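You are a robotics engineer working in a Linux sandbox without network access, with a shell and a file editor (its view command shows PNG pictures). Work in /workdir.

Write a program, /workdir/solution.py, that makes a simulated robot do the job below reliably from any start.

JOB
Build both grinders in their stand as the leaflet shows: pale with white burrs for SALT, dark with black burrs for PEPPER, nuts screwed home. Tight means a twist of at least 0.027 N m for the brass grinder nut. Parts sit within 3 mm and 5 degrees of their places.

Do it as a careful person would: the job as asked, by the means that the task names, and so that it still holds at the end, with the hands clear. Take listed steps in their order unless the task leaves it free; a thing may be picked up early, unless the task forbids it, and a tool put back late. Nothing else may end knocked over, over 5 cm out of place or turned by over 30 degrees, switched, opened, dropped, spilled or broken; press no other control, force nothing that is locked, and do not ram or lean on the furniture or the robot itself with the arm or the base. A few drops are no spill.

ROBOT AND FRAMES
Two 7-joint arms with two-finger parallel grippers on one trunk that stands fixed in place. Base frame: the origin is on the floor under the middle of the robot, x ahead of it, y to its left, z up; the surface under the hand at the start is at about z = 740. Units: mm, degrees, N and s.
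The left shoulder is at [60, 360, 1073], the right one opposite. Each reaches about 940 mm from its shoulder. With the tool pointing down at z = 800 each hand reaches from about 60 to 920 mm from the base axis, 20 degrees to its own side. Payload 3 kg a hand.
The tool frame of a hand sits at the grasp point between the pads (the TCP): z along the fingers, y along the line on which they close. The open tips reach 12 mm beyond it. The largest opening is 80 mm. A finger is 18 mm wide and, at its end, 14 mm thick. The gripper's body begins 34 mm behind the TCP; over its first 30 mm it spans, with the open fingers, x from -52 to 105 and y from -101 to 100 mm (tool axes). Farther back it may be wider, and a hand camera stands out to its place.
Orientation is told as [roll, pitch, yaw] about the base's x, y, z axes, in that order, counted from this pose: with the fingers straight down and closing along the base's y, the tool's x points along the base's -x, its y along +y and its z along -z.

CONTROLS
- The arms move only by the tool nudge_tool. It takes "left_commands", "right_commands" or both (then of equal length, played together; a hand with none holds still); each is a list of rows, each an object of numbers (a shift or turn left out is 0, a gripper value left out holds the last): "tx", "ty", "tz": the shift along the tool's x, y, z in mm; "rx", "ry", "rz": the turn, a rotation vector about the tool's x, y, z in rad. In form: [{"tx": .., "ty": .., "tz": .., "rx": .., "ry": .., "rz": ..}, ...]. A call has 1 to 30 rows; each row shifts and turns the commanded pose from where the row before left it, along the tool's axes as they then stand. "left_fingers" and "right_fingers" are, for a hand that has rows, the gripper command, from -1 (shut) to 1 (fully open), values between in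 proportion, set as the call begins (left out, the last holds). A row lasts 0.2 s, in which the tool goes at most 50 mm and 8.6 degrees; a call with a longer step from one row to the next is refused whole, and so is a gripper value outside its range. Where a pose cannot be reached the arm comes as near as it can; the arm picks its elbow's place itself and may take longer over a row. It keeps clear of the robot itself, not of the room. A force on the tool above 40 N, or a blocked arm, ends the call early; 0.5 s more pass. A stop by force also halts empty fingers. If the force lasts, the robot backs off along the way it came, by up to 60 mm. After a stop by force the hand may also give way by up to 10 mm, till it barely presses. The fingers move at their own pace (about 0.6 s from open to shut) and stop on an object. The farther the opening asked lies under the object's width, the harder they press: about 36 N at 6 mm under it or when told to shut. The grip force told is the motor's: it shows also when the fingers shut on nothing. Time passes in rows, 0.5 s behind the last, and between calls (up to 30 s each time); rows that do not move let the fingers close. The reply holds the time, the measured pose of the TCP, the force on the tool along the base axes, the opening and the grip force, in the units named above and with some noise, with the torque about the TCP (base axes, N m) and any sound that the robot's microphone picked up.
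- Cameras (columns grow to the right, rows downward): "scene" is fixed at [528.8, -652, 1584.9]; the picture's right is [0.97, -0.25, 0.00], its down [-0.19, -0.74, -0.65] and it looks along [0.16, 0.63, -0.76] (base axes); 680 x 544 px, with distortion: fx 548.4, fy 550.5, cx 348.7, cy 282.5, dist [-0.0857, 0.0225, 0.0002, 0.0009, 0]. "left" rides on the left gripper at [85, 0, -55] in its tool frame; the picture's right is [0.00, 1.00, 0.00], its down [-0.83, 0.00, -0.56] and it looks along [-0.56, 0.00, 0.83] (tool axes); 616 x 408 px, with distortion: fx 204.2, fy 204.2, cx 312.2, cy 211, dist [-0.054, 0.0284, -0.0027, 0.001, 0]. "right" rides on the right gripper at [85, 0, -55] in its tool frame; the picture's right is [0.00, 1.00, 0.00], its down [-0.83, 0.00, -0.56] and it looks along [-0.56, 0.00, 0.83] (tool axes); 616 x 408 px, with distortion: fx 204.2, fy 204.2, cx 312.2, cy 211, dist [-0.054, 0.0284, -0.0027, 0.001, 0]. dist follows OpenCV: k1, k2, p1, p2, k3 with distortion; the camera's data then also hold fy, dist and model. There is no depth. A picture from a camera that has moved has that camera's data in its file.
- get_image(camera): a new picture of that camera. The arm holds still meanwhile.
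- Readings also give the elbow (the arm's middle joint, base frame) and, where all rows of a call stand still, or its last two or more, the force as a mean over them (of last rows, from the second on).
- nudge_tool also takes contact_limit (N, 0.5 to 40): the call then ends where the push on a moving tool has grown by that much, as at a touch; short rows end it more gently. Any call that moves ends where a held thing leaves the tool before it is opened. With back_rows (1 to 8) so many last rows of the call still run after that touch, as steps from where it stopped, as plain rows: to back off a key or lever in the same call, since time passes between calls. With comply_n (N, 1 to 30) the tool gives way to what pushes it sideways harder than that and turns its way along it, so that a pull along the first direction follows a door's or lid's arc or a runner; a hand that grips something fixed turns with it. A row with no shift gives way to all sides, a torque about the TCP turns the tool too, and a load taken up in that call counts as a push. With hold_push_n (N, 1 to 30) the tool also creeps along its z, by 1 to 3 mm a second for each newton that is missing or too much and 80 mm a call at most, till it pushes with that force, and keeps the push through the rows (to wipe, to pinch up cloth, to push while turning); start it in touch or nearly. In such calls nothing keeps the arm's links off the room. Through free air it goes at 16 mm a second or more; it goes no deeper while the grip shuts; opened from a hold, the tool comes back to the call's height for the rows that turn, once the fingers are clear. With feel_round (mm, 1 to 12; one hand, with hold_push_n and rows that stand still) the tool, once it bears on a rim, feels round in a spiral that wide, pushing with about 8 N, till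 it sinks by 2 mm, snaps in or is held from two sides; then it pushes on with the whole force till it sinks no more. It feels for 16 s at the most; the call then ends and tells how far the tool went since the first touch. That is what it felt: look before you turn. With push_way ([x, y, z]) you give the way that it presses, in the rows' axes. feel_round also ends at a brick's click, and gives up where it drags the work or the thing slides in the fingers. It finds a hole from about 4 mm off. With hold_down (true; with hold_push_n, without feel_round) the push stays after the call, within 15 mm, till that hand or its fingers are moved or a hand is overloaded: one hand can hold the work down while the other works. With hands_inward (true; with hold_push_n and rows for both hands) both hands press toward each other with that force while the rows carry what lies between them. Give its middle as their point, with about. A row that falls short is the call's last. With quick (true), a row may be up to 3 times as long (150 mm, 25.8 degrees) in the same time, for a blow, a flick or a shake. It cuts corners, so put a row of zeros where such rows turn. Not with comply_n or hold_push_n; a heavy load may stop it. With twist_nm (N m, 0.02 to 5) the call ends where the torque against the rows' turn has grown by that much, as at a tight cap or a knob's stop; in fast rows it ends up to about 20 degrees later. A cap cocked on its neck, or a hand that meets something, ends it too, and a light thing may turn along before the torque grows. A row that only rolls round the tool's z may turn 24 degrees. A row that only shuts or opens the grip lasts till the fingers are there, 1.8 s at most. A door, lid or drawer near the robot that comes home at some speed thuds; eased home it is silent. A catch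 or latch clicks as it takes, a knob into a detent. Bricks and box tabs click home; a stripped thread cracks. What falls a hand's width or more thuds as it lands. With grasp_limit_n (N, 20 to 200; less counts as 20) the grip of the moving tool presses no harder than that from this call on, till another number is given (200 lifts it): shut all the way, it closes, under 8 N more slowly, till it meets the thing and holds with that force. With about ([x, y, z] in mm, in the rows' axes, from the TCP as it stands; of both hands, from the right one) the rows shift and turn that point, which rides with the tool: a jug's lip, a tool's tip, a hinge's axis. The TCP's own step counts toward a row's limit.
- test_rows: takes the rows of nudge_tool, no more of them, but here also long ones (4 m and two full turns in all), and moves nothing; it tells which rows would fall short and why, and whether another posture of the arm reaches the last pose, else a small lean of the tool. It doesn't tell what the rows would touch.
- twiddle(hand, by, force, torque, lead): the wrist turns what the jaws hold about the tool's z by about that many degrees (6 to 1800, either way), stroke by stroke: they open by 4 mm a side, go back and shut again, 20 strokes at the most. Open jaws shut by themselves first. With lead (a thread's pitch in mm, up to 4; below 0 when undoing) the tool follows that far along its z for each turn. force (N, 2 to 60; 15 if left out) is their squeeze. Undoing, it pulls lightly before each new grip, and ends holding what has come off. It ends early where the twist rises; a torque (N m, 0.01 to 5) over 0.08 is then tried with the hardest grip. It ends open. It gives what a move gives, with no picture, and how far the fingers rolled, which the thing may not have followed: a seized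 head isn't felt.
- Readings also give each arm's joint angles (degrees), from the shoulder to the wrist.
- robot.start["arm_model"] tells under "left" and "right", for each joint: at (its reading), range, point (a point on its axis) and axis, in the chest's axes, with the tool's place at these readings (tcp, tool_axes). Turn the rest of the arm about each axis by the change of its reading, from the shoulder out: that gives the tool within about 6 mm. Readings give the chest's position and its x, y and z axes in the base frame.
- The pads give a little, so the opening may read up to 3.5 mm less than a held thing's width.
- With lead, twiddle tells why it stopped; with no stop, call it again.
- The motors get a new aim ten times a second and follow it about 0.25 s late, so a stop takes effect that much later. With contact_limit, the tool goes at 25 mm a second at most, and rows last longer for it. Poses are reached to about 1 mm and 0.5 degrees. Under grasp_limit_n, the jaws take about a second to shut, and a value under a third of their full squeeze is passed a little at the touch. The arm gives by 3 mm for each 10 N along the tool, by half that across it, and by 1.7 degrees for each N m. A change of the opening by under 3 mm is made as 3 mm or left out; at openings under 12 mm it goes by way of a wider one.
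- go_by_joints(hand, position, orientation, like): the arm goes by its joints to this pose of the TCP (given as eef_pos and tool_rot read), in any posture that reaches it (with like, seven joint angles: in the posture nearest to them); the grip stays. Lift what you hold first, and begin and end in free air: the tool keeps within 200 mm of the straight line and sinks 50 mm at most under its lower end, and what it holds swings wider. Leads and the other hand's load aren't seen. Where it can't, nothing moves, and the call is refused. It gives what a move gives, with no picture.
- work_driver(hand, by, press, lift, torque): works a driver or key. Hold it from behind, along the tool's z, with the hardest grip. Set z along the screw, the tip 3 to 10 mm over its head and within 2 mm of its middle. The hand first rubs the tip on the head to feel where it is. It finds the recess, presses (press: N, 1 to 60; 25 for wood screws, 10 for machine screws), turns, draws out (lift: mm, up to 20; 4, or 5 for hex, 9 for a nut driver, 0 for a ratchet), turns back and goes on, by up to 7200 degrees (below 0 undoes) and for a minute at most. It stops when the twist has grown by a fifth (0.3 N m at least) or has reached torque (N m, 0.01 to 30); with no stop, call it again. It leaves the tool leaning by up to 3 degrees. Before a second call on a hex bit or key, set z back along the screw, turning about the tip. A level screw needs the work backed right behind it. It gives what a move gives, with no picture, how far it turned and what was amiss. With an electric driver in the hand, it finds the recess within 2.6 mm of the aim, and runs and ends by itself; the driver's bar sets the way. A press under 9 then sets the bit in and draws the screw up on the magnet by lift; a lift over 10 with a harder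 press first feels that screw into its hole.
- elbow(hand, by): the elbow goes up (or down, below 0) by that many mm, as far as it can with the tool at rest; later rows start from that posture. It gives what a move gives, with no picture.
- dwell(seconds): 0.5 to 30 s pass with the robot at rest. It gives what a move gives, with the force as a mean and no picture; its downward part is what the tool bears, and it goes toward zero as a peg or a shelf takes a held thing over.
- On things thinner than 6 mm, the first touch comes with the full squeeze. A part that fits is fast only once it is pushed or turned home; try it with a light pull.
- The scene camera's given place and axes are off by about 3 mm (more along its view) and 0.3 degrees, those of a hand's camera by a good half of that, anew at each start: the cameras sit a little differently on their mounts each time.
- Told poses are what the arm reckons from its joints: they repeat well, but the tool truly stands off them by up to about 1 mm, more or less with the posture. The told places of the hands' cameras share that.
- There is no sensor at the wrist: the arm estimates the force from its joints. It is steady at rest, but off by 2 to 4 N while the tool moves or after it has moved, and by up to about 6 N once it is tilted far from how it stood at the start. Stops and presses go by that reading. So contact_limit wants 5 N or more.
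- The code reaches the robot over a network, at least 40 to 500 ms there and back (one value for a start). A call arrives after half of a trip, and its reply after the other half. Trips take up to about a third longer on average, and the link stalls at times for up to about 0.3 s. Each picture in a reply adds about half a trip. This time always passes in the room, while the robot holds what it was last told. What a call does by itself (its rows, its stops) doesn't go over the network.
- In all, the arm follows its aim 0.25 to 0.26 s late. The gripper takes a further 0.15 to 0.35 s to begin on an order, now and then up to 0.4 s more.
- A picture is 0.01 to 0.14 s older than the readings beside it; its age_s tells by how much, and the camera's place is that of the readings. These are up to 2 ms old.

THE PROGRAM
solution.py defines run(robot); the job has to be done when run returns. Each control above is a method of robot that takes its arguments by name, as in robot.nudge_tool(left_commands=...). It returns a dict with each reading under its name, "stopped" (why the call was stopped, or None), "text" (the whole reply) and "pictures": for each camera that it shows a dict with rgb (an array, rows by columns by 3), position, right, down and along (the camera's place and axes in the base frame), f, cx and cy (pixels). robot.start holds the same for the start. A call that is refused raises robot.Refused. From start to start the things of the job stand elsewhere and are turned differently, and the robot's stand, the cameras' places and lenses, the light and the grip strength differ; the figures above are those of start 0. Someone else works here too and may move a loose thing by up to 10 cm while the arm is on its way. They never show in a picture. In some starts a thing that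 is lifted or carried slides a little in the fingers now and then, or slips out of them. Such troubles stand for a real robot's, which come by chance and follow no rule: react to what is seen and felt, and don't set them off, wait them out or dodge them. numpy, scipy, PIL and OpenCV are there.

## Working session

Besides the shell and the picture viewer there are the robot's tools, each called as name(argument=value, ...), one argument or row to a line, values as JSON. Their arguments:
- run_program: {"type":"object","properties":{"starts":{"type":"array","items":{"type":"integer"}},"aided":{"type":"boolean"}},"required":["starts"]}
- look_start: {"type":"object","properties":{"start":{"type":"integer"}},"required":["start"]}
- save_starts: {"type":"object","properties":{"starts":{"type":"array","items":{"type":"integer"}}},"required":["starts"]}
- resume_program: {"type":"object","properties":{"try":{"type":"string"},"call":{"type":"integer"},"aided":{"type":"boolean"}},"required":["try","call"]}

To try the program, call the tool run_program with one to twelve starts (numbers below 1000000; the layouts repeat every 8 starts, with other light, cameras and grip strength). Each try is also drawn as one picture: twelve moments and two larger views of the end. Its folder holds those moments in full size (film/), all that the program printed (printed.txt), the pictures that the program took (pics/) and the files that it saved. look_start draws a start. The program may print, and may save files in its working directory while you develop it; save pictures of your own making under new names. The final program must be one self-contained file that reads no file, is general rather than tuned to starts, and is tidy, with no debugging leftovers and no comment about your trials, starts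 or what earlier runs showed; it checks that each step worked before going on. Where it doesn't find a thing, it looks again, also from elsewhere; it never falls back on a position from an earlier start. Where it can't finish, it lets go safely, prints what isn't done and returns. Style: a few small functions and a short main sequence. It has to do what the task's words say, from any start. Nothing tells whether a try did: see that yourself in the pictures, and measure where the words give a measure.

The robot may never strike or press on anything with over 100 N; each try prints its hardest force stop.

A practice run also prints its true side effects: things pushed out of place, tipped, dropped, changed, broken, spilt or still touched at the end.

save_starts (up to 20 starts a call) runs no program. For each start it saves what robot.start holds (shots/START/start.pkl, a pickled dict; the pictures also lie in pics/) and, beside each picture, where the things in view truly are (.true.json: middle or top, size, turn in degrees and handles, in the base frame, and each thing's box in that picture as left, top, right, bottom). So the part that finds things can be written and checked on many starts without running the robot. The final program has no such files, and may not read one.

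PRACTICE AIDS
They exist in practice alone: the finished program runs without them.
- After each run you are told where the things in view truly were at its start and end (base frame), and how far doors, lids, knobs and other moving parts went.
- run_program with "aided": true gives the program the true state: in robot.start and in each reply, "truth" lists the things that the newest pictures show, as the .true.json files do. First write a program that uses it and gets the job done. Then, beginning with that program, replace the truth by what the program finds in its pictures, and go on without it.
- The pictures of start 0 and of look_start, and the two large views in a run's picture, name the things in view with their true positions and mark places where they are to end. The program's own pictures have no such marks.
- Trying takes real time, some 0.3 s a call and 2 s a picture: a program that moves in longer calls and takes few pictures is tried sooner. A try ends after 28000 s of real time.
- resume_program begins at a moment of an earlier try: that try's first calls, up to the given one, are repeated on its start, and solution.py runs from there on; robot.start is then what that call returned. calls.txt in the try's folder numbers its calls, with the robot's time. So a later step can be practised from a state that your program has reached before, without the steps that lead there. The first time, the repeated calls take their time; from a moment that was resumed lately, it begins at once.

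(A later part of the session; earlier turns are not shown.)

run_program(
  starts=[8,9,10,11,12,13],
  aided=true,
)

```text
start 8: the program ran to its end; ended at 554 s after 335 calls; force stops 0; side effects: none; picture: runs/037_start8/film.png
truly, at the start (base frame, mm): grinder stand middle [774.0, -31.0, 751.0], turned -74.0 degrees; grinder foot middle [640.0, 118.0, 751.0], turned -84.0 degrees; white burr shaft middle [861.0, -310.0, 818.0], turned -86.0 degrees; white burr ring middle [654.0, 252.0, 749.0], turned -58.0 degrees; grinder spring middle [829.0, 127.0, 751.0], turned -107.0 degrees; pale grinder body middle [895.0, 302.0, 785.0], turned -94.0 degrees; pale grinder crown middle [784.0, 278.0, 759.0], turned -73.0 degrees; grinder foot middle [646.0, -42.0, 751.0], turned -58.0 degrees; black burr shaft middle [856.0, -240.0, 818.0], turned -86.0 degrees; black burr ring middle [632.0, -233.0, 749.0], turned -67.0 degrees; grinder spring middle [809.0, -176.0, 751.0], turned -97.0 degrees; dark grinder body middle [813.0, 193.0, 785.0], turned -80.0 degrees; dark grinder crown middle [707.0, -288.0, 759.0], turned -72.0 degrees; brass grinder nut middle [886.0, 370.0, 748.0], turned -130.0 degrees; brass grinder nut middle [752.0, -381.0, 748.0], turned -68.0 degrees
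truly, at the end (base frame, mm): grinder stand middle [774.0, -31.0, 751.0], turned -74.0 degrees; grinder foot middle [761.0, 18.0, 765.0], turned -91.0 degrees; white burr shaft middle [761.0, 19.0, 830.0], turned -151.0 degrees; white burr ring middle [654.0, 252.0, 749.0], turned -58.0 degrees; grinder spring middle [829.0, 127.0, 751.0], turned -107.0 degrees; pale grinder body middle [895.0, 302.0, 785.0], turned -94.0 degrees; pale grinder crown middle [784.0, 278.0, 759.0], turned -73.0 degrees; grinder foot middle [788.0, -78.0, 765.0], turned -55.0 degrees; black burr shaft middle [789.0, -78.0, 830.0], turned 111.0 degrees; black burr ring middle [632.0, -233.0, 749.0], turned -67.0 degrees; grinder spring middle [809.0, -176.0, 751.0], turned -97.0 degrees; dark grinder body middle [813.0, 193.0, 785.0], turned -80.0 degrees; dark grinder crown middle [705.0, -287.0, 759.0], turned -75.0 degrees; brass grinder nut middle [886.0, 370.0, 748.0], turned -130.0 degrees; brass grinder nut middle [752.0, -381.0, 748.0], turned -68.0 degrees; drying rack arm middle [761.0, 528.0, 760.0], turned -90.0 degrees
truly, parts that move: pizza box lid flap turns from 90 (shut) to 0 (open) degrees: 0 at the start, 0 to 0 on the way, 0 at the end
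The shaft for SALT: test drop
The shaft for PEPPER: test drop
SALT: ring not fitted, spring not fitted, body not fitted, crown not fitted, nut not fitted, nut not tight
PEPPER: ring not fitted, spring not fitted, body not fitted, crown not fitted, nut not fitted, nut not tight

start 9: the program ran to its end; ended at 911 s after 615 calls; force stops 0; side effects: none; picture: runs/037_start9/film.png
truly, at the start (base frame, mm): grinder stand middle [758.0, -1.0, 751.0], turned -119.0 degrees; grinder foot middle [665.0, 177.0, 751.0], turned -83.0 degrees; white burr shaft middle [856.0, -281.0, 818.0], turned -94.0 degrees; white burr ring middle [681.0, 270.0, 749.0], turned -91.0 degrees; grinder spring middle [813.0, 178.0, 751.0], turned -104.0 degrees; pale grinder body middle [902.0, 324.0, 785.0], turned -79.0 degrees; pale grinder crown middle [746.0, 245.0, 759.0], turned -105.0 degrees; grinder foot middle [626.0, -187.0, 751.0], turned -103.0 degrees; black burr shaft middle [861.0, -211.0, 818.0], turned -94.0 degrees; black burr ring middle [693.0, -197.0, 749.0], turned -88.0 degrees; grinder spring middle [775.0, -186.0, 751.0], turned -58.0 degrees; dark grinder body middle [880.0, 205.0, 785.0], turned -113.0 degrees; dark grinder crown middle [725.0, -281.0, 759.0], turned -54.0 degrees; brass grinder nut middle [634.0, 282.0, 748.0], turned -66.0 degrees; brass grinder nut middle [675.0, -379.0, 748.0], turned -61.0 degrees; shaft block middle [859.0, -246.0, 749.0], turned -94.0 degrees
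truly, at the end (base frame, mm): grinder stand middle [759.0, -1.0, 751.0], turned -119.0 degrees; grinder foot middle [783.0, 42.0, 765.0], turned -81.0 degrees; white burr shaft middle [784.0, 42.0, 830.0], turned 29.0 degrees; white burr ring middle [681.0, 270.0, 749.0], turned -91.0 degrees; grinder spring middle [813.0, 178.0, 751.0], turned -104.0 degrees; pale grinder body middle [902.0, 324.0, 785.0], turned -79.0 degrees; pale grinder crown middle [746.0, 245.0, 759.0], turned -105.0 degrees; grinder foot middle [735.0, -45.0, 765.0], turned -95.0 degrees; black burr shaft middle [735.0, -45.0, 830.0], turned 126.0 degrees; black burr ring middle [693.0, -197.0, 749.0], turned -88.0 degrees; grinder spring middle [780.0, -139.0, 747.0], turned -10.0 degrees; dark grinder body middle [880.0, 205.0, 785.0], turned -113.0 degrees; dark grinder crown middle [725.0, -281.0, 759.0], turned -54.0 degrees; brass grinder nut middle [634.0, 282.0, 748.0], turned -66.0 degrees; brass grinder nut middle [675.0, -379.0, 748.0], turned -61.0 degrees; drying rack arm middle [761.0, 528.0, 760.0], turned -90.0 degrees
truly, parts that move: pizza box lid flap turns from 90 (shut) to 0 (open) degrees: 0 at the start, 0 to 0 on the way, 0 at the end
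The shaft for SALT: test drop
The shaft for PEPPER: test drop
The shaft for PEPPER: a part has been moved
The shaft for PEPPER: the right hand does not get to [ 701. -137. 1029.]
SALT: ring not fitted, spring not fitted, body not fitted, crown not fitted, nut not fitted, nut not tight
PEPPER: ring not fitted, spring not fitted, body not fitted, crown not fitted, nut not fitted, nut not tight

start 10: the program ran to its end; ended at 754 s after 565 calls; force stops 1, the hardest at 40 N; side effects: none; picture: runs/037_start10/film.png
truly, at the start (base frame, mm): grinder stand middle [770.0, -1.0, 751.0], turned -118.0 degrees; grinder foot middle [627.0, 104.0, 751.0], turned -116.0 degrees; white burr shaft middle [852.0, -321.0, 818.0], turned -96.0 degrees; white burr ring middle [672.0, 284.0, 749.0], turned -64.0 degrees; grinder spring middle [806.0, 140.0, 751.0], turned -116.0 degrees; pale grinder body middle [916.0, 318.0, 785.0], turned -74.0 degrees; pale grinder crown middle [747.0, 248.0, 759.0], turned -95.0 degrees; grinder foot middle [641.0, -180.0, 751.0], turned -54.0 degrees; black burr shaft middle [860.0, -251.0, 818.0], turned -96.0 degrees; black burr ring middle [715.0, -317.0, 749.0], turned -88.0 degrees; grinder spring middle [774.0, -176.0, 751.0], turned -123.0 degrees; dark grinder body middle [882.0, 238.0, 785.0], turned -97.0 degrees; dark grinder crown middle [751.0, -239.0, 759.0], turned -77.0 degrees; brass grinder nut middle [684.0, 372.0, 748.0], turned -53.0 degrees; brass grinder nut middle [627.0, -342.0, 748.0], turned -121.0 degrees
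truly, at the end (base frame, mm): grinder stand middle [770.0, -1.0, 751.0], turned -118.0 degrees; grinder foot middle [793.0, 43.0, 765.0], turned -114.0 degrees; white burr shaft middle [794.0, 44.0, 830.0], turned 29.0 degrees; white burr ring middle [672.0, 284.0, 749.0], turned -64.0 degrees; grinder spring middle [806.0, 140.0, 751.0], turned -116.0 degrees; pale grinder body middle [916.0, 318.0, 785.0], turned -74.0 degrees; pale grinder crown middle [747.0, 248.0, 759.0], turned -95.0 degrees; grinder foot middle [747.0, -45.0, 765.0], turned -47.0 degrees; black burr shaft middle [747.0, -45.0, 830.0], turned 125.0 degrees; black burr ring middle [715.0, -317.0, 749.0], turned -88.0 degrees; grinder spring middle [774.0, -176.0, 751.0], turned -123.0 degrees; dark grinder body middle [882.0, 238.0, 785.0], turned -97.0 degrees; dark grinder crown middle [751.0, -239.0, 759.0], turned -77.0 degrees; brass grinder nut middle [684.0, 372.0, 748.0], turned -53.0 degrees; brass grinder nut middle [627.0, -342.0, 748.0], turned -121.0 degrees; drying rack arm middle [761.0, 528.0, 760.0], turned -90.0 degrees
truly, parts that move: pizza box lid flap turns from 90 (shut) to 0 (open) degrees: 0 at the start, 0 to 0 on the way, 0 at the end
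The shaft for SALT: test drop
The shaft for PEPPER: test drop
The shaft for PEPPER: the right hand does not get to [739. -48. 878.]
SALT: ring not fitted, spring not fitted, body not fitted, crown not fitted, nut not fitted, nut not tight
PEPPER: ring not fitted, spring not fitted, body not fitted, crown not fitted, nut not fitted, nut not tight

start 11: the program ran to its end; ended at 895 s after 637 calls; force stops 0; side effects: none; picture: runs/037_start11/film.png
truly, at the start (base frame, mm): grinder stand middle [751.0, -5.0, 751.0], turned -72.0 degrees; grinder foot middle [624.0, 141.0, 751.0], turned -111.0 degrees; white burr shaft middle [899.0, -242.0, 818.0], turned -93.0 degrees; white burr ring middle [716.0, 293.0, 749.0], turned -110.0 degrees; grinder spring middle [682.0, 161.0, 751.0], turned -93.0 degrees; pale grinder body middle [941.0, 271.0, 785.0], turned -58.0 degrees; pale grinder crown middle [844.0, 216.0, 759.0], turned -83.0 degrees; grinder foot middle [628.0, -90.0, 751.0], turned -111.0 degrees; black burr shaft middle [903.0, -172.0, 818.0], turned -93.0 degrees; black burr ring middle [696.0, -254.0, 749.0], turned -89.0 degrees; grinder spring middle [719.0, -210.0, 751.0], turned -71.0 degrees; dark grinder body middle [892.0, 138.0, 785.0], turned -107.0 degrees; dark grinder crown middle [801.0, -259.0, 759.0], turned -85.0 degrees; brass grinder nut middle [686.0, 369.0, 748.0], turned -111.0 degrees; brass grinder nut middle [738.0, -390.0, 748.0], turned -79.0 degrees; drying rack arm middle [761.0, 528.0, 760.0], turned -90.0 degrees
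truly, at the end (base frame, mm): grinder stand middle [751.0, -5.0, 751.0], turned -73.0 degrees; grinder foot middle [737.0, 42.0, 765.0], turned -115.0 degrees; white burr shaft middle [737.0, 43.0, 830.0], turned -149.0 degrees; white burr ring middle [716.0, 293.0, 749.0], turned -110.0 degrees; grinder spring middle [682.0, 161.0, 751.0], turned -93.0 degrees; pale grinder body middle [941.0, 271.0, 785.0], turned -58.0 degrees; pale grinder crown middle [844.0, 216.0, 759.0], turned -83.0 degrees; grinder foot middle [766.0, -53.0, 765.0], turned -102.0 degrees; black burr shaft middle [765.0, -53.0, 830.0], turned -66.0 degrees; black burr ring middle [696.0, -254.0, 749.0], turned -89.0 degrees; grinder spring middle [719.0, -210.0, 751.0], turned -71.0 degrees; dark grinder body middle [892.0, 138.0, 785.0], turned -107.0 degrees; dark grinder crown middle [799.0, -260.0, 759.0], turned -67.0 degrees; brass grinder nut middle [686.0, 369.0, 748.0], turned -111.0 degrees; brass grinder nut middle [738.0, -390.0, 748.0], turned -79.0 degrees; drying rack arm middle [761.0, 528.0, 760.0], turned -90.0 degrees
truly, parts that move: pizza box lid flap turns from 90 (shut) to 0 (open) degrees: 0 at the start, 0 to 0 on the way, 0 at the end; pizza box left lid wing turns from 90 (shut) to 0 (open) degrees: 0 at the start, 0 to 0 on the way, 0 at the end; pizza box lid turns from 90 (shut) to 0 (open) degrees: 0 at the start, 0 to 0 on the way, 0 at the end
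The foot for PEPPER: it does not go in
The shaft for SALT: test drop
The shaft for PEPPER: test drop
SALT: ring not fitted, spring not fitted, body not fitted, crown not fitted, nut not fitted, nut not tight
PEPPER: ring not fitted, spring not fitted, body not fitted, crown not fitted, nut not fitted, nut not tight

start 12: the program ran to its end; ended at 596 s after 350 calls; force stops 0; side effects: none; picture: runs/037_start12/film.png
truly, at the start (base frame, mm): grinder stand middle [796.0, -44.0, 751.0], turned -113.0 degrees; grinder foot middle [697.0, 143.0, 751.0], turned -89.0 degrees; white burr shaft middle [864.0, -289.0, 818.0], turned -91.0 degrees; white burr ring middle [633.0, 185.0, 749.0], turned -94.0 degrees; grinder spring middle [670.0, 88.0, 751.0], turned -66.0 degrees; pale grinder body middle [945.0, 263.0, 785.0], turned -91.0 degrees; pale grinder crown middle [748.0, 289.0, 759.0], turned -101.0 degrees; grinder foot middle [654.0, -128.0, 751.0], turned -99.0 degrees; black burr shaft middle [865.0, -219.0, 818.0], turned -91.0 degrees; black burr ring middle [643.0, -224.0, 749.0], turned -97.0 degrees; grinder spring middle [684.0, -192.0, 751.0], turned -88.0 degrees; dark grinder body middle [855.0, 249.0, 785.0], turned -78.0 degrees; dark grinder crown middle [742.0, -258.0, 759.0], turned -68.0 degrees; brass grinder nut middle [792.0, 399.0, 748.0], turned -122.0 degrees; brass grinder nut middle [640.0, -280.0, 748.0], turned -94.0 degrees; shaft block middle [865.0, -254.0, 749.0], turned -91.0 degrees
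truly, at the end (base frame, mm): grinder stand middle [796.0, -44.0, 751.0], turned -113.0 degrees; grinder foot middle [817.0, 3.0, 765.0], turned -124.0 degrees; white burr shaft middle [817.0, 3.0, 830.0], turned -64.0 degrees; white burr ring middle [633.0, 185.0, 749.0], turned -94.0 degrees; grinder spring middle [670.0, 88.0, 751.0], turned -66.0 degrees; pale grinder body middle [945.0, 263.0, 785.0], turned -91.0 degrees; pale grinder crown middle [748.0, 289.0, 759.0], turned -101.0 degrees; grinder foot middle [777.0, -89.0, 765.0], turned -69.0 degrees; black burr shaft middle [777.0, -89.0, 830.0], turned 111.0 degrees; black burr ring middle [643.0, -224.0, 749.0], turned -97.0 degrees; grinder spring middle [684.0, -192.0, 751.0], turned -88.0 degrees; dark grinder body middle [855.0, 249.0, 785.0], turned -78.0 degrees; dark grinder crown middle [734.0, -261.0, 759.0], turned 8.0 degrees; brass grinder nut middle [792.0, 399.0, 748.0], turned -122.0 degrees; brass grinder nut middle [640.0, -280.0, 748.0], turned -94.0 degrees; drying rack arm middle [761.0, 528.0, 760.0], turned -90.0 degrees
truly, parts that move: pizza box lid flap turns from 90 (shut) to 0 (open) degrees: 0 at the start, 0 to 0 on the way, 0 at the end
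The shaft for SALT: test drop
The shaft for PEPPER: test drop
SALT: ring not fitted, spring not fitted, body not fitted, crown not fitted, nut not fitted, nut not tight
PEPPER: ring not fitted, spring not fitted, body not fitted, crown not fitted, nut not fitted, nut not tight

start 13: the program ran to its end; ended at 804 s after 457 calls; force stops 1, the hardest at 40 N; side effects: none; picture: runs/037_start13/film.png
truly, at the start (base frame, mm): grinder stand middle [751.0, -7.0, 751.0], turned -69.0 degrees; grinder foot middle [638.0, 165.0, 751.0], turned -82.0 degrees; white burr shaft middle [882.0, -197.0, 818.0], turned -94.0 degrees; white burr ring middle [620.0, 236.0, 749.0], turned -115.0 degrees; grinder spring middle [793.0, 160.0, 751.0], turned -57.0 degrees; pale grinder body middle [861.0, 341.0, 785.0], turned -113.0 degrees; pale grinder crown middle [763.0, 289.0, 759.0], turned -73.0 degrees; grinder foot middle [624.0, -183.0, 751.0], turned -105.0 degrees; black burr shaft middle [887.0, -127.0, 818.0], turned -94.0 degrees; black burr ring middle [800.0, -182.0, 749.0], turned -104.0 degrees; grinder spring middle [718.0, -186.0, 751.0], turned -82.0 degrees; dark grinder body middle [859.0, 238.0, 785.0], turned -100.0 degrees; dark grinder crown middle [762.0, -290.0, 759.0], turned -97.0 degrees; brass grinder nut middle [725.0, 222.0, 748.0], turned -81.0 degrees; brass grinder nut middle [799.0, -387.0, 748.0], turned -89.0 degrees; shaft block middle [885.0, -162.0, 749.0], turned -94.0 degrees
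truly, at the end (base frame, mm): grinder stand middle [751.0, -7.0, 751.0], turned -69.0 degrees; grinder foot middle [734.0, 38.0, 765.0], turned -80.0 degrees; white burr shaft middle [734.0, 38.0, 830.0], turned 123.0 degrees; white burr ring middle [620.0, 236.0, 749.0], turned -115.0 degrees; grinder spring middle [793.0, 160.0, 751.0], turned -57.0 degrees; pale grinder body middle [861.0, 341.0, 785.0], turned -113.0 degrees; pale grinder crown middle [763.0, 289.0, 759.0], turned -73.0 degrees; grinder foot middle [768.0, -53.0, 765.0], turned -91.0 degrees; black burr shaft middle [768.0, -53.0, 830.0], turned 114.0 degrees; black burr ring middle [800.0, -182.0, 749.0], turned -104.0 degrees; grinder spring middle [718.0, -186.0, 751.0], turned -82.0 degrees; dark grinder body middle [859.0, 238.0, 785.0], turned -100.0 degrees; dark grinder crown middle [762.0, -290.0, 759.0], turned -97.0 degrees; brass grinder nut middle [725.0, 222.0, 748.0], turned -81.0 degrees; brass grinder nut middle [799.0, -387.0, 748.0], turned -89.0 degrees; drying rack arm middle [761.0, 528.0, 760.0], turned -90.0 degrees
truly, parts that move: pizza box lid flap turns from 90 (shut) to 0 (open) degrees: 0 at the start, 0 to 0 on the way, 0 at the end
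The shaft for SALT: test drop
The shaft for PEPPER: test drop
SALT: ring not fitted, spring not fitted, body not fitted, crown not fitted, nut not fitted, nut not tight
PEPPER: ring not fitted, spring not fitted, body not fitted, crown not fitted, nut not fitted, nut not tight
```

```bash
cd /workdir; for s in 9 10 13; do echo == $s; grep -E '!!|INSPECT|PLAN|push|SURVEY' runs/037_start$s/dev.txt | cut -c1-210 | awk '/push/{n++; if(n>4 && n%6) next} !/push/{n=0} {print}'; done
```

```text
== 9
36 SURVEY stand [758.6  -0.3 740. ] -118.9 0.58 max err 2.2 clutter 629
50 PLAN ('foot', 0) left [664.6 177.9 762.9 -26.8  10. ] [782.8  43.5 776.9 -23.7  10. ]  [  0.    0.  -22.9] 10
74      push -0.0 [782.6  41.8 777.  -23.9  10.1] [-0.5 -1.6  1.5]
89 PLAN ('foot', 1) right [ 625.7 -185.3  762.9   17.2   10. ] [733.9 -45.2 776.9  25.   10. ]  [  0.    0.  -22.9] 10
116      push -0.2 [733.9 -46.  776.6  25.   10. ] [-0.2  0.7  1.7]
126 PLAN ('shaft', 0) right [ 856.1 -278.9  865.7   15.8   25. ] [782.6  42.6 877.7  29.1  25. ]  [   0.     0.  -118.7] 25
142 !! TEST DROP ('shaft', 0) 111
146      !! sound heard: thud
147 !! TROUBLE test drop
231    INSPECT ('shaft', 0) [ 822.5 -321.   758.6] [206.4 102.4] q 0.52 views 6 err [2.5 1.  0.6] true tilt 102
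231 SURVEY stand [758.8  -0.8 740. ] -118.8 0.49 max err 2.6 clutter 626
231 PLAN ('shaft', 0) right [ 793.2 -335.6  757.1   -8.1   45. ] [ 778.2   40.4  862.5 -150.9  -60. ]  [  -5.4    0.  -103.5] -60
276      push 10.1 [ 778.4   40.9  873.2 -150.9  -53.2] [ 0.7 -1.6 -0.1]
284      push 10.4 [ 779.    41.2  873.5 -150.9  -53.1] [-0.4 -3.2  0.4]
289      push 10.2 [ 778.5   39.7  873.3 -150.9  -53.2] [-0.5 -1.6 -0.8]
298      push 10.2 [ 779.9   40.7  873.3 -151.   -53.1] [ 0.1 -3.  -0.3]
309      push 10.0 [ 779.9   39.7  873.1 -150.9  -53. ] [ 0.  -2.3  0.8]
344 PLAN ('shaft', 1) right [ 861.5 -209.7  865.7   10.6   25. ] [734.3 -46.1 877.7  25.   25. ]  [   0.     0.  -118.7] 25
360 !! TEST DROP ('shaft', 1) 62
365 !! TROUBLE test drop
450    INSPECT ('shaft', 1) [ 789.4 -204.4  759.5] [189.8 101.6] q 0.47 views 6 err [2.4 0.6 1.5] true tilt 102
450 SURVEY stand [759.   -0.7 740. ] -119.1 0.48 max err 2.4 clutter 649
450 PLAN ('shaft', 1) right [ 815.  -200.   764.8 -188.   -10. ] [ 846.4 -422.1  753.8 -184.5   -1.9] table [  0.  -0. -45.] 92
523    INSPECT ('shaft', 1) [ 822.5 -421.4  749.2] [-184.7   93.1] q 0.45 views 4 err [ 2.5 -0.4  1.2] true tilt 94
523 PLAN ('shaft', 1) right [ 789.2 -418.7  757.1   -4.6   35. ] [ 725.9  -48.5  863.5 -154.9  -58.1]  [  -9.7   -0.  -104.5] -58
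535 !! TROUBLE a part has been moved
624    INSPECT ('spring', 1) [ 780.3 -138.2  746.6] [439.8  89.6] q 0.48 views 6 err [ 0.3  0.8 -0.4] true tilt 90
650    INSPECT ('shaft', 1) [ 822.3 -421.1  748.8] [175.4  93. ] q 0.44 views 5 err [ 2.3 -0.1  0.8] true tilt 94
650 SURVEY stand [758.9  -0.7 740. ] -119.2 0.47 max err 2.3 clutter 662
650 PLAN ('shaft', 1) right [ 789.  -418.5  757.1  -14.6   45. ] [ 725.5  -48.6  863.5 -154.9  -48.1]  [ -10.    -0.  -104.5] -48
682 !! TROUBLE the right hand does not get to [ 701. -137. 1029.]
700 !! SWING HOME right [ 714.  -412.4  997.5   -9.5   34.1] [-162.9  -33.   148.6   85.9 -153.9  -32.6  -13.6]
782    INSPECT ('shaft', 1) [ 822.  -427.2  748.8] [164.8  93.2] q 0.44 views 6 err [ 2.  -0.2  0.8] true tilt 94
782 SURVEY stand [759.1  -0.9 740. ] -119.1 0.48 max err 2.2 clutter 661
782 PLAN ('shaft', 1) right [ 789.7 -418.4  757.1  -14.6   35. ] [ 726.5  -50.4  863.4 -144.9  -58.2]  [ -10.1   -0.  -104.4] -58
829      push 2.1 [ 727.7  -51.9  865.2 -144.9  -59.1] [-0.5 -1.6 -0.6]
836      push 9.1 [ 728.1  -51.7  872.2 -144.4  -59.1] [-0.3 -2.  -0.9]
844      push 12.4 [ 727.5  -53.4  875.5 -145.   -59. ] [ 0.2 -1.7 -1.2]
851      push 15.5 [ 726.9  -50.9  878.6 -144.9  -59.2] [-1.1 -2.3 -1.7]
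851      !! RECAL 4.5
860      push 6.8 [ 727.3  -52.8  874.4 -144.9  -59.2] [ 0.4 -1.6 -2.1]
867      push 17.4 [ 726.2  -51.8  885.  -144.9  -59.6] [-0.1 -2.4 -1.6]
867      !! RECAL 6.4
873      push 2.6 [ 728.1  -52.2  876.6 -144.9  -59.4] [-0.5 -1.3 -1.8]
877      push 11.5 [ 727.   -51.1  885.5 -144.9  -59.8] [-0.6 -2.  -1.5]
884      push 15.8 [ 726.6  -53.4  889.8 -145.1  -60. ] [ 0.3 -1.6 -2.1]
884      !! RECAL 4.8
893      push -0.2 [ 726.8  -52.9  878.6 -145.   -59.5] [-0.2 -2.5  0.2]
== 10
36 SURVEY stand [770.3   0.  740. ] -117.8 0.59 max err 1.7 clutter 553
50    shows foot 0.16 0.58 !! ABSENT
50 PLAN ('foot', 0) left [627.  103.8 762.9 -24.3  10. ] [793.7  44.2 776.9 -23.3  10. ]  [  0.    0.  -22.9] 10
77      push 0.2 [793.8  42.7 776.9 -23.3  10. ] [-2.2  0.5  5.4]
94 PLAN ('foot', 1) right [ 640.8 -178.3  762.9   17.4   10. ] [746.3 -45.4 776.9  24.6  10. ]  [  0.    0.  -22.9] 10
124      !! stop nudge_tool stopped in row 9 (right hand): the force on the tool passed its limit at 40 N (the readings are from after the stop); the commanded pose is now the me
124      push 0.4 [745.4 -44.9 776.9  24.6  10. ] [-1.6 -0.9  0.6]
134 PLAN ('shaft', 0) right [ 852.7 -319.6  865.7   12.9   25. ] [793.1  44.3 877.7  28.9  25. ]  [   0.     0.  -118.7] 25
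146 !! TEST DROP ('shaft', 0) 87
150      !! sound heard: thud
151 !! TROUBLE test drop
232    INSPECT ('shaft', 0) [ 842.6 -442.2  750. ] [148.6  94.1] q 0.55 views 6 err [ 2.6 -0.2  2. ] true tilt 94
232 SURVEY stand [770.2  -0.6 740. ] -118.1 0.49 max err 2.6 clutter 566
232 PLAN ('shaft', 0) right [ 801.3 -417.   757.1   -4.4   35. ] [ 784.5   38.4  878.1 -151.2  -59.6]  [ -10.5    0.  -119.1] -60
289      push 11.8 [ 783.4   40.   892.  -151.   -61.7] [-1.8 -5.6  1.1]
296      push 11.9 [ 783.5   40.4  892.1 -151.5  -61.6] [-1.  -5.2  0.9]
305      push 11.8 [ 784.    39.4  892.  -151.4  -61.3] [-0.2 -4.8 -0.6]
312      push 11.6 [ 783.5   40.7  891.8 -151.3  -61.6] [ 0.6 -4.1  0.7]
329      push 11.8 [ 784.6   38.9  892.  -151.3  -61.2] [-1.7 -5.5 -0.1]
362 PLAN ('shaft', 1) right [ 860.1 -249.9  865.7    7.8   25. ] [746.3 -43.9 877.7  24.7  25. ]  [   0.     0.  -118.7] 25
377 !! TEST DROP ('shaft', 1) 107
381      !! sound heard: thud
382 !! TROUBLE test drop
468    INSPECT ('shaft', 1) [ 789.9 -279.9  759.9] [190.5 102.1] q 0.50 views 6 err [2.9 1.1 1.9] true tilt 102
468 SURVEY stand [770.2  -0.5 740. ] -118.0 0.49 max err 3.1 clutter 566
468 PLAN ('shaft', 1) right [ 796.1 -278.7  769.4 -183.7  -35. ] [ 747.7 -420.7  756.5 -185.   -26.5] table [  7.9  -0.  -63.2] 67
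540    INSPECT ('shaft', 1) [ 742.8 -420.2  750. ] [-185.    93.8] q 0.48 views 4 err [ 2.8 -0.2  2. ] true tilt 94
540 PLAN ('shaft', 1) right [ 709.5 -417.3  757.1   -5.    35. ] [ 738.3  -48.5  863.4 -155.3  -58.8]  [  -9.2   -0.  -104.4] -59
555    low q 0.45 w 17.2 tilt 93.8 err [ 3.5 -0.2  2. ] t94 !! OFF
586 !! TROUBLE the right hand does not get to [739. -48. 878.]
691    INSPECT ('shaft', 1) [ 742.6 -421.2  750.2] [174.7  93.5] q 0.47 views 6 err [ 3.6 -0.2  2.2] true tilt 94
691 SURVEY stand [770.2  -0.4 740. ] -118.1 0.49 max err 3.6 clutter 585
691 PLAN ('shaft', 1) right [ 709.3 -418.1  757.1   -5.1   45. ] [ 739.3  -49.6  863.5 -145.3  -48.5]  [  -8.9   -0.  -104.5] -49
736      push -1.0 [ 738.6  -49.4  862.4 -145.1  -49.4] [-0.3 -4.9  1.3]
== 13
41 SURVEY stand [751.6  -4.7 740. ] -68.9 0.56 max err 3.6 clutter 648
56    shows foot 0.29 0.40 !! ABSENT
56 PLAN ('foot', 0) left [637.1 167.  762.9 -28.5  10. ] [733.6  41.9 776.9 -25.3  10. ]  [  0.    0.  -22.9] 10
66      !! stop nudge_tool stopped in row 1 (left hand): the force on the tool passed its limit at 40 N (the readings are from after the stop); the commanded pose is now the mea
83      push 0.4 [734.   38.7 777.2 -25.7   9.8] [ 0.3 -0.6  1.9]
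100 PLAN ('foot', 1) right [ 624.  -179.4  762.9   17.8   10. ] [769.  -53.9 776.9  33.3  10. ]  [  0.    0.  -22.9] 10
130      push 5.9 [770.2 -52.6 782.2  33.4  10.1] [1.2 1.3 1.2]
135      push 4.4 [769.3 -53.  780.7  33.   10.1] [1.3 1.8 2.3]
143      push 4.7 [770.6 -53.7 781.   33.6   9.7] [2.  0.5 0.2]
152      push 4.3 [771.4 -52.2 780.6  33.    9.7] [3.3 1.8 1.1]
165      push 4.3 [771.2 -53.9 780.6  33.5  10.3] [1.5 0.8 0.4]
206      push 4.1 [771.5 -52.1 780.4  33.5   9.9] [1.8 0.3 0.5]
251      push 0.7 [768.7 -52.8 777.   33.7   9.9] [ 2.8 -0.1  1. ]
263 PLAN ('shaft', 0) right [ 882.5 -195.3  865.7   11.3   25. ] [733.4  40.9 877.7  30.8  25. ]  [   0.     0.  -118.7] 25
281 !! TEST DROP ('shaft', 0) 73
287 !! TROUBLE test drop
382    INSPECT ('shaft', 0) [ 803.3 -227.3  759. ] [190.1 102.3] q 0.49 views 6 err [3.3 1.7 1. ] true tilt 102
382 SURVEY stand [751.1  -4.5 740. ] -69.1 0.46 max err 3.7 clutter 662
382 PLAN ('shaft', 0) right [ 828.8 -222.7  764.6   10.1   10. ] [ 726.3 -422.5  753.8   -5.4    1.7] table [  0.   0. -45.] -92
400    low q 0.57 w 17.2 tilt 102.3 err [2.7 3.2 1. ] t102 !! OFF
402    low q 0.61 w 17.2 tilt 102.3 err [3.5 2.  1. ] t102 !! OFF
458    INSPECT ('shaft', 0) [ 698.5 -419.4  749.1] [175.1  93.6] q 0.51 views 4 err [3.5 0.6 1.1] true tilt 94
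458 PLAN ('shaft', 0) right [ 665.2 -416.5  757.1   -5.3   35. ] [ 724.6   37.   863.4 -149.1  -58.6]  [ -10.1   -0.  -104.4] -59
472    low q 0.62 w 17.6 tilt 93.6 err [3.2 2.7 1.1] t94 !! OFF
508      push -2.2 [ 725.5   32.9  860.9 -148.9  -58. ] [1.2 0.  4.5]
531 PLAN ('shaft', 1) right [ 887.3 -125.5  865.7   15.8   25. ] [769.  -53.4 877.7  33.4  25. ]  [   0.     0.  -118.7] 25
546 !! TEST DROP ('shaft', 1) 86
552 !! TROUBLE test drop
649    INSPECT ('shaft', 1) [ 819.8 -141.2  758.2] [198.2 102.6] q 0.48 views 6 err [2.8 1.8 0.2] true tilt 102
649 SURVEY stand [751.   -4.7 740. ] -69.2 0.44 max err 3.3 clutter 672
649 PLAN ('shaft', 1) right [ 825.8 -139.2  769.4 -173.9  -35. ] [ 708.  -420.7  758.  -185.4  -26.1] table [  9.5   0.  -62.8] 68
731    INSPECT ('shaft', 1) [ 703.7 -420.8  749.2] [-185.3   93.8] q 0.46 views 4 err [2.7 0.2 1.2] true tilt 94
731 PLAN ('shaft', 1) right [ 670.4 -417.8  757.1   -5.4   35. ] [ 759.5  -55.4  863.3 -156.5  -58.8]  [ -10.1   -0.  -104.3] -59
782      push -2.1 [ 758.4  -57.3  861.6 -156.9  -58.7] [3.8 0.1 3.7]
```

```bash
cd /workdir && sed -n 1,120p runs/037_start11/dev.txt | cut -c1-170
```

```text
0 DROPS [('shaft', 1), ('shaft', 0)]
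35 SURVEY stand [751.6  -4.3 740. ] -72.2 0.6 max err 1.7 clutter 598
48    shows foot 0.23 0.38 !! ABSENT
48 PLAN ('foot', 0) left [623.3 141.1 762.9 -21.2  10. ] [736.3  43.3 776.9 -25.1  10. ]  [  0.    0.  -22.9] 10
50    hover q 0.45 w 70.0 err [-1.   0.4  0. ] t0
52    low q 0.50 w 70.0 err [-0.4 -0.2  0. ] t0
60    grip 53.3 54 [  0.1   0.  -23. ]
60    watch q 0.43 w 53.3 slid 0.0 err [-0.1  0.3 -0.3] t0
65    watch q 0.45 w 53.3 slid 0.0 err [-0.3  1.   0.2] t0
65      stand [-0.2 -0.2] -0.1 0.69
69    watch q 0.47 w 53.3 slid 0.0 err [-0.5  0.8 -0.1] t0
69      stand [ 0. -0.] -0.1 0.65
74      push 0.1 [736.1  42.4 777.1 -25.5  10.1] [-0.1  0.9  1.4]
84    shows foot 0.49 0.35 
88 PLAN ('foot', 1) right [627.2 -88.7 762.9  25.6  10. ] [766.5 -52.2 776.9  33.5  10. ]  [  0.    0.  -22.9] 10
91    hover q 0.47 w 70.0 err [-1.2  1.8  0. ] t0
93    low q 0.50 w 70.0 err [-0.5  0.8  0. ] t0
98    grip 51.8 54 [ -0.5   0.  -23. ]
98    watch q 0.46 w 51.8 slid 0.0 err [-0.8  1.  -0.2] t0
104    watch q 0.43 w 51.8 slid 0.0 err [-0.9  0.8  0.5] t0
104      stand [0.1 1. ] -0.1 0.58
108    watch q 0.48 w 51.8 slid 0.0 err [-0.9  0.4  0.1] t0
108      stand [-0.1 -0.7] 0.1 0.54
114      push 6.0 [768.  -52.2 783.   33.5   9.9] [2.4 0.1 0.6]
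121      push 6.0 [767.6 -50.4 783.   33.3   9.9] [ 2.8 -0.4 -1. ]
127      push 6.1 [768.5 -52.3 783.1  33.7   9.9] [0.8 0.3 0.4]
135      push 5.0 [769.3 -50.8 782.   33.7  10. ] [ 2.5 -1.1 -1.9]
142      push 4.0 [767.5 -51.7 781.   33.3   9.9] [ 0.5  1.5 -0.7]
150      push 4.4 [769.  -51.8 781.4  33.3  10.3] [ 2.4 -3.   0. ]
155      push 4.1 [768.2 -50.8 781.1  33.8  10.6] [ 1.1 -1.7 -1.8]
162      push 2.8 [767.  -52.5 779.8  33.1   9.7] [ 2.1 -0.8  0.5]
168      push 4.4 [769.3 -51.4 781.4  33.6  10.7] [ 1.3  0.5 -0.4]
175      push 2.8 [766.8 -51.4 779.8  33.6   9.9] [ 2.7  0.1 -0.4]
183      push 4.8 [768.7 -52.6 781.8  33.1   9.4] [ 4.2 -0.5  2.2]
188      push 4.4 [769.4 -50.2 781.4  33.5  10.4] [ 3.  -1.2 -0.2]
195      push 3.0 [767.  -51.6 780.   33.8  10.1] [ 1.5  0.6 -0.4]
202      push 4.1 [768.6 -51.9 781.1  33.3  10.6] [ 1.9 -2.5 -0.6]
210      push 3.2 [767.  -51.2 780.2  33.2   9.8] [ 2.  -0.9  0.2]
215      push 2.8 [766.8 -52.5 779.8  33.6   9.7] [-0.2  0.7  0.9]
222      push 4.4 [769.4 -50.9 781.4  33.6  10.3] [2.8 0.  1.6]
227      push 2.9 [766.7 -51.2 779.9  33.6  10.1] [ 3.1  0.8 -0.8]
232      push 4.3 [769.5 -51.9 781.3  33.2  10. ] [ 2.5 -1.3  0.9]
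239      push 4.1 [768.6 -50.7 781.1  33.2  10. ] [2.2 1.  1.4]
244      push 2.9 [766.4 -53.  779.9  33.7   9.9] [ 1.7  1.5 -0.1]
249      push 4.6 [770.2 -51.1 781.6  33.2  10.2] [ 1.4 -0.9  0.2]
255      push 3.0 [766.5 -51.1 780.   33.7  10.1] [ 1.7 -1.1 -0.3]
259      push 7.3 [768.2 -52.7 784.3  33.2  10.2] [ 1.2  1.8 -1.7]
265      push 4.5 [769.3 -50.3 781.5  33.7  10.2] [2.6 0.3 0.9]
270      push 2.8 [765.6 -52.3 779.8  33.7  10.3] [ 2.2 -0.4 -1. ]
275      push 4.6 [769.5 -51.8 781.6  33.3  10. ] [2.6 0.3 0.4]
282      push 3.1 [767.  -51.1 780.1  33.5   9.7] [ 1.1 -3.1 -0.5]
289      push 3.1 [766.4 -52.7 780.1  33.6  10.1] [ 0.2  3.8 -1. ]
294      push 5.2 [770.7 -49.8 782.2  33.3  10. ] [-0.3  0.3 -0.9]
298      push 3.0 [766.4 -51.4 780.   33.4  10. ] [2.7 0.3 2.5]
306      push 3.9 [768.1 -52.2 780.9  34.   10.4] [1.  1.7 2.5]
311      push 4.1 [768.7 -50.7 781.1  33.4  10. ] [ 0.2  0.1 -0.5]
315      push 3.3 [766.  -52.5 780.3  33.8   9.9] [0.6 0.6 0.7]
322      push 4.1 [769.9 -51.9 781.1  33.8  10.2] [1.  0.3 1.3]
330      push 3.1 [766.3 -51.2 780.1  33.8   9.8] [ 0.6 -1.7  3. ]
335      push 8.5 [767.6 -54.1 785.5  33.4   9.9] [2.2 0.2 0.9]
343      push 4.8 [770.5 -49.6 781.8  33.4  10.1] [ 0.9  1.4 -0.1]
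351      push 2.9 [765.2 -51.9 779.9  33.4   9.8] [2.1 0.  0. ]
358      push 4.6 [768.8 -52.3 781.6  33.4  10.2] [1.8 1.4 2.1]
366      push 7.1 [768.3 -48.2 784.1  33.5  10. ] [ 0.7 -0.1 -0.1]
373      push 4.8 [765.6 -53.3 781.8  33.9  10. ] [ 5.1 -1.2  1.7]
379      push 4.6 [770.4 -51.3 781.6  33.4  10.5] [ 1.8  0.7 -1.1]
386      push 5.3 [765.8 -50.8 782.3  33.8   9.8] [ 2.3 -2.1  1.5]
393      push 7.3 [768.6 -52.6 784.3  33.5  10. ] [ 1.4  1.4 -0.4]
397      push 6.1 [769.  -49.2 783.1  33.5   9.9] [ 2.7 -0.9  0.7]
404      push 2.8 [765.5 -52.9 779.8  33.5  10. ] [ 1.4 -0.9  1.2]
411      push 4.9 [770.8 -51.9 781.9  33.5   9.8] [0.7 1.  0. ]
417      push 6.4 [767.1 -49.6 783.4  33.5   9.8] [ 2.4 -3.2 -1.3]
425      push 4.5 [769.3 -51.4 781.5  33.4   9.8] [ 2.  -1.6  1.8]
425 !! TROUBLE it does not go in
516    INSPECT ('foot', 1) [629.9 -88.7 751. ] [0. 0.] q 0.50 views 6 err [-0.1  0.3  0. ] true tilt 0
516 SURVEY stand [751.5  -4.8 740. ] -72.4 0.53 max err 1.7 clutter 596
516 PLAN ('foot', 1) right [629.9 -88.7 762.9  25.5  10. ] [766.6 -52.4 776.9  33.5  10. ]  [  0.    0.  -22.9] 10
526    hover q 0.46 w 69.7 err [-0.9  0.5  0. ] t0
528    low q 0.52 w 69.7 err [0.2 0.  0. ] t0
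536    grip 51.8 54 [  0.1   0.  -22.4]
536    watch q 0.46 w 51.8 slid 0.0 err [-1.   0.8  0.1] t0
542    watch q 0.47 w 51.8 slid 0.0 err [-0.8  0.8 -0.1] t1
542      stand [-0.3  0.7] -0.1 0.59
546    watch q 0.50 w 51.8 slid 0.0 err [-0.7  1.3  0.6] t0
546      stand [-0.2 -0.5] 0.1 0.55
551      push 4.2 [766.9 -52.6 780.6  33.3  10.1] [ 1.4 -2.   0.6]
556      push 2.9 [766.4 -52.2 779.3  33.3  10. ] [ 1.7 -0.8 -0.6]
562      push 3.8 [766.  -53.1 780.2  33.2   9.8] [ 2.5 -0.2  1.2]
567      push 5.0 [766.5 -52.2 781.4  33.5  10.1] [ 2.7 -1.6 -1.7]
575      push 1.0 [765.7 -52.4 777.4  33.6   9.5] [ 2.4 -0.7  0.5]
585    shows foot 0.52 0.33 
585 PLAN ('shaft', 0) right [ 899.  -241.2  865.7    8.1   25. ] [735.9  43.1 877.7  30.8  25. ]  [   0.     0.  -118.7] 25
588    hover q 0.43 w 22.6 err [-0.3  0.3  0.5] t0
589    low q 0.47 w 22.6 err [-0.7  0.3  0.5] t0
598    grip 6.0 7 [   0.5    0.  -118.8]
598    watch q 0.49 w 6.0 slid 0.0 err [ 0.1  0.8 -0.6] t0
600 !! TEST DROP ('shaft', 0) 103
604 !! TROUBLE test drop
684    INSPECT ('shaft', 0) [ 792.3 -210.   749. ] [167.   93.4] q 0.55 views 6 err [2.3 0.  1. ] true tilt 94
684 SURVEY stand [751.1  -4.4 740. ] -72.6 0.49 max err 3.5 clutter 616
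684 PLAN ('shaft', 0) right [ 759.7 -202.4  757.1  -17.3   35. ] [ 727.5   38.2  863.4 -149.2  -58.4]  [ -10.1    0.  -104.4] -58
700    low q 0.60 w 19.0 tilt 93.4 err [2.6 0.5 1. ] t94
702    low q 0.54 w 19.0 tilt 93.4 err [ 2.7 -0.2  1. ] t94
709    grip 5.4 7.6 [ -10.8    0.  -103.8]
709    watch q 0.52 w 5.4 tilt -93.0 slid 0.0 err [ 3.1 -0.3  0.3] t94
719    watch q 0.55 w 5.4 tilt -34.7 slid 0.0 err [-3.1  0.1 -0.6] t35
719      stand [-1.  -1.2] -0.4 0.44
719      stack [-0.4 -1.8] 0.46
723    watch q 0.54 w 5.4 slid 0.0 err [-1.4 -0.6 -2.4] t0
723      stand [-0.   0.1] 0.1 0.45
723      stack [-0.1 -0.1] 0.46
723      axis-foot [-1.7  0.1]
730      push -2.7 [ 726.6   37.1  859.9 -149.   -57. ] [4.8 1.7 4.9]
750    shows shaft 0.41 0.16 
750 PLAN ('shaft', 1) right [ 902.8 -171.7  865.7   12.6   25. ] [764.8 -53.3 877.7  33.5  25. ]  [   0.     0.  -118.7] 25
754    hover q 0.45 w 22.6 err [-0.1 -0.2  0.5] t0
755    low q 0.41 w 22.6 err [-0.1  0.2  0.5] t0
763    grip 6.0 7 [   0.5    0.  -118.6]
763    watch q 0.46 w 6.0 slid 0.0 err [-0.5 -0.2 -0.3] t0
764 !! TEST DROP ('shaft', 1) 82
```

```bash
cd /workdir && awk '$2>100 && $2<180' runs/037_start11/calls.txt | cut -c1-230 | head -60; echo; awk '$2>55 && $2<72' runs/037_start13/calls.txt | cut -c1-250; echo; awk '$2>115 && $2<127' runs/037_start10/calls.txt | cut -c1-250; grep -B6 -A3 'stop nudge' runs/037_start13/dev.txt runs/037_start10/dev.txt | cut -c1-250
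```

```text
78 100.3 s nudge_tool
79 102.5 s nudge_tool
80 103.8 s nudge_tool
81 103.9 s get_image
82 105.3 s nudge_tool
83 107.7 s nudge_tool
84 107.7 s get_image
85 108.9 s nudge_tool
86 109.8 s nudge_tool
87 110.8 s nudge_tool
88 111.7 s nudge_tool
89 113.7 s nudge_tool
90 114.7 s nudge_tool
91 115.6 s nudge_tool
92 116.6 s nudge_tool
93 117.5 s nudge_tool
94 118.5 s nudge_tool
95 121.1 s nudge_tool
96 122.0 s nudge_tool
97 123.0 s nudge_tool
98 123.9 s nudge_tool
99 124.9 s nudge_tool
100 127.2 s nudge_tool
101 128.1 s nudge_tool
102 129.1 s nudge_tool
103 130.0 s nudge_tool
104 130.9 s nudge_tool
105 131.9 s nudge_tool
106 134.8 s nudge_tool
107 135.8 s nudge_tool
108 136.7 s nudge_tool
109 137.7 s nudge_tool
110 138.6 s nudge_tool
111 139.6 s nudge_tool
112 142.4 s nudge_tool
113 143.4 s nudge_tool
114 144.3 s nudge_tool
115 145.3 s nudge_tool
116 146.2 s nudge_tool
117 147.2 s nudge_tool
118 149.9 s nudge_tool
119 150.9 s nudge_tool
120 151.8 s nudge_tool
121 154.7 s nudge_tool
122 155.6 s nudge_tool
123 156.6 s nudge_tool
124 157.5 s nudge_tool
125 158.4 s nudge_tool
126 159.4 s nudge_tool
127 162.2 s nudge_tool
128 163.1 s nudge_tool
129 164.0 s nudge_tool
130 165.0 s nudge_tool
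131 167.6 s nudge_tool
132 168.5 s nudge_tool
133 169.5 s nudge_tool
134 170.4 s nudge_tool
135 171.3 s nudge_tool
136 172.3 s nudge_tool
137 175.2 s nudge_tool

34 55.5 s nudge_tool
35 56.3 s test_rows
36 58.5 s nudge_tool
37 58.7 s get_image
38 61.3 s nudge_tool
39 61.6 s get_image
40 62.9 s nudge_tool
41 64.7 s nudge_tool
42 65.9 s nudge_tool
43 67.5 s nudge_tool
44 67.8 s get_image
45 69.9 s nudge_tool

87 117.0 s nudge_tool
88 117.1 s get_image
89 118.2 s nudge_tool
90 119.2 s nudge_tool
91 120.2 s nudge_tool
92 121.2 s nudge_tool
93 123.6 s nudge_tool
94 124.6 s nudge_tool
95 125.4 s nudge_tool
runs/037_start13/dev.txt-0 DROPS [('shaft', 0), ('shaft', 1)]
runs/037_start13/dev.txt-41 SURVEY stand [751.6  -4.7 740. ] -68.9 0.56 max err 3.6 clutter 648
runs/037_start13/dev.txt-56    shows foot 0.29 0.40 !! ABSENT
runs/037_start13/dev.txt-56 PLAN ('foot', 0) left [637.1 167.  762.9 -28.5  10. ] [733.6  41.9 776.9 -25.3  10. ]  [  0.    0.  -22.9] 10
runs/037_start13/dev.txt-58    hover q 0.43 w 69.8 err [-1.1  1.2  0. ] t0
runs/037_start13/dev.txt-61    low q 0.53 w 69.8 err [0.  0.3 0. ] t0
runs/037_start13/dev.txt:66      !! stop nudge_tool stopped in row 1 (left hand): the force on the tool passed its limit at 40 N (the readings are from after the stop); the commanded pose is now the mea
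runs/037_start13/dev.txt-68    grip 52.6 54 [  0.1   0.  -22.8]
runs/037_start13/dev.txt-68    watch q 0.46 w 52.6 slid 0.0 err [ 0.4 -0.2  0.2] t0
runs/037_start13/dev.txt-74    watch q 0.46 w 52.6 slid 0.0 err [-0.7  0.8 -0.1] t0
--
runs/037_start10/dev.txt-107    grip 52.4 54 [  0.    0.  -22.5]
runs/037_start10/dev.txt-107    watch q 0.50 w 52.4 slid 0.0 err [-1.3  1.2 -0.1] t0
runs/037_start10/dev.txt-113    watch q 0.49 w 52.4 slid 0.0 err [-1.3  0.3  0.2] t0
runs/037_start10/dev.txt-113      stand [0.4 1.5] -0.3 0.62
runs/037_start10/dev.txt-117    watch q 0.49 w 52.4 slid 0.0 err [-1.1  1.   0.4] t0
runs/037_start10/dev.txt-117      stand [-0.3 -0.3] 0.3 0.55
runs/037_start10/dev.txt:124      !! stop nudge_tool stopped in row 9 (right hand): the force on the tool passed its limit at 40 N (the readings are from after the stop); the commanded pose is now the me
runs/037_start10/dev.txt-124      push 0.4 [745.4 -44.9 776.9  24.6  10. ] [-1.6 -0.9  0.6]
runs/037_start10/dev.txt-134    shows foot 0.52 0.34 
runs/037_start10/dev.txt-134 PLAN ('shaft', 0) right [ 852.7 -319.6  865.7   12.9   25. ] [793.1  44.3 877.7  28.9  25. ]  [   0.     0.  -118.7] 25
```

```bash
cd /workdir && for f in runs/02[5789]_*/dev.txt runs/03[67]_*/dev.txt; do awk -v f=$f '/PLAN|PICK|FIT/{ if (s!="") print f, k, s; s=""; k=""; if ($0 ~ /foot/) k=$3 $4 " " $5 } /push/{ if (k!="") s=s " " $3 } END{ if (s!="") print f,k,s }' $f; done | awk 'NF>4 || $NF>0.6' | cut -c1-220; echo; for f in runs/02[5789]_*/dev.txt runs/03[67]_*/dev.txt; do grep -c "PLAN.*foot" $f; done | paste -sd+ | bc; sed -n 1,12p runs/027_start8/dev.txt | cut -c1-150
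```

```text
runs/025_start11/dev.txt foot1 right  3.2 3.8 3.6 4.4 2.2 0.2
runs/025_start12/dev.txt foot1 right  3.4 6.1 6.2 5.2 1.4
runs/025_start14/dev.txt foot0 left  4.8 4.6 3.8 -0.5
runs/025_start15/dev.txt foot1 right  5.0 5.4 5.6 4.7 4.7 4.5 5.1 5.2 5.0 4.4 4.1 3.9 4.1 4.6 4.5
runs/025_start15/dev.txt foot1 right  5.7 5.5 5.5 4.8 3.3 4.0 4.2 4.8 6.4 5.5 5.2 4.8 5.9 6.1 6.0
runs/025_start15/dev.txt foot1 right  4.0 4.3 4.2 2.1 1.9
runs/027_start11/dev.txt ('foot',0) left  4.1 3.9 4.3 -0.3
runs/027_start12/dev.txt ('foot',1) right  6.8 6.6 6.7 6.5 0.2
runs/027_start9/dev.txt ('foot',0) left  5.9 6.4 5.6 -0.1
runs/028_start17/dev.txt ('foot',1) right  6.1 7.3 0.1
runs/028_start19/dev.txt ('foot',1) right  6.7 6.0 5.4 4.0 2.8 3.0 4.4 4.4 4.1 3.3 4.6 1.7
runs/028_start21/dev.txt ('foot',1) right  4.3 6.9 6.5 5.5 0.4
runs/029_start17/dev.txt ('foot',1) right  6.9 5.9 5.3 4.7 4.3 4.7 4.8 6.7 5.5 5.5 4.8 4.4 4.3 5.7 6.6 7.0 6.8 5.7 5.5 4.8 4.8 4.0 0.4
runs/036_start51/dev.txt ('foot',1) right  3.5 -0.1
runs/037_start11/dev.txt ('foot',1) right  6.0 6.0 6.1 5.0 4.0 4.4 4.1 2.8 4.4 2.8 4.8 4.4 3.0 4.1 3.2 2.8 4.4 2.9 4.3 4.1 2.9 4.6 3.0 7.3 4.5 2.8 4.6 3.1 3.1 5.2 3.0 3.9 4.1 3.3 4.1 3.1 8.5 4.8 2.9 4.6 7.1 4.8 4.6 5.3 7
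runs/037_start11/dev.txt ('foot',1) right  4.2 2.9 3.8 5.0 1.0
runs/037_start13/dev.txt ('foot',1) right  5.9 4.4 4.7 4.3 4.1 4.3 3.7 3.6 4.3 5.8 4.1 4.1 3.3 4.3 5.0 3.5 4.4 0.7

37 SURVEY stand [773. -30. 740.] -73.6 0.6 max err 1.5 clutter 633
45 PLAN ('foot', 0) left [639.5 118.4 762.9 -22.6  10. ] [758.9  18.  776.9 -26.1  10. ]  [  0.    0.  -22.9] 10
48    hover q 0.45 w 69.8 err [-1.3  0.6  0. ] t0
50    low q 0.51 w 69.8 err [-0.5 -0.3  0. ] t0
55    grip 53.3 54 [  0.7   0.  -22.8]
55    gripped q 0.43 w 53.3 err [-0.8 -0.1  0.2] t0
61    target q 0.47 w 53.3 err [-0.8  0.2 -0.1] t0
61      stand [-0.2 -0.5] -0.5 0.64
65    entry q 0.46 w 53.3 err [-0.6 -0.1  0.6] t0
65      stand [ 0.1 -0.3] -0.1 0.59
70      push 0.3 [759.3  17.4 777.1 -26.1  10. ] [-0.7  0.8  1.2]
77    check q 0.47 w 68.4 err [-1.7  0.9  0. ] t0bash: bc: command not found
```

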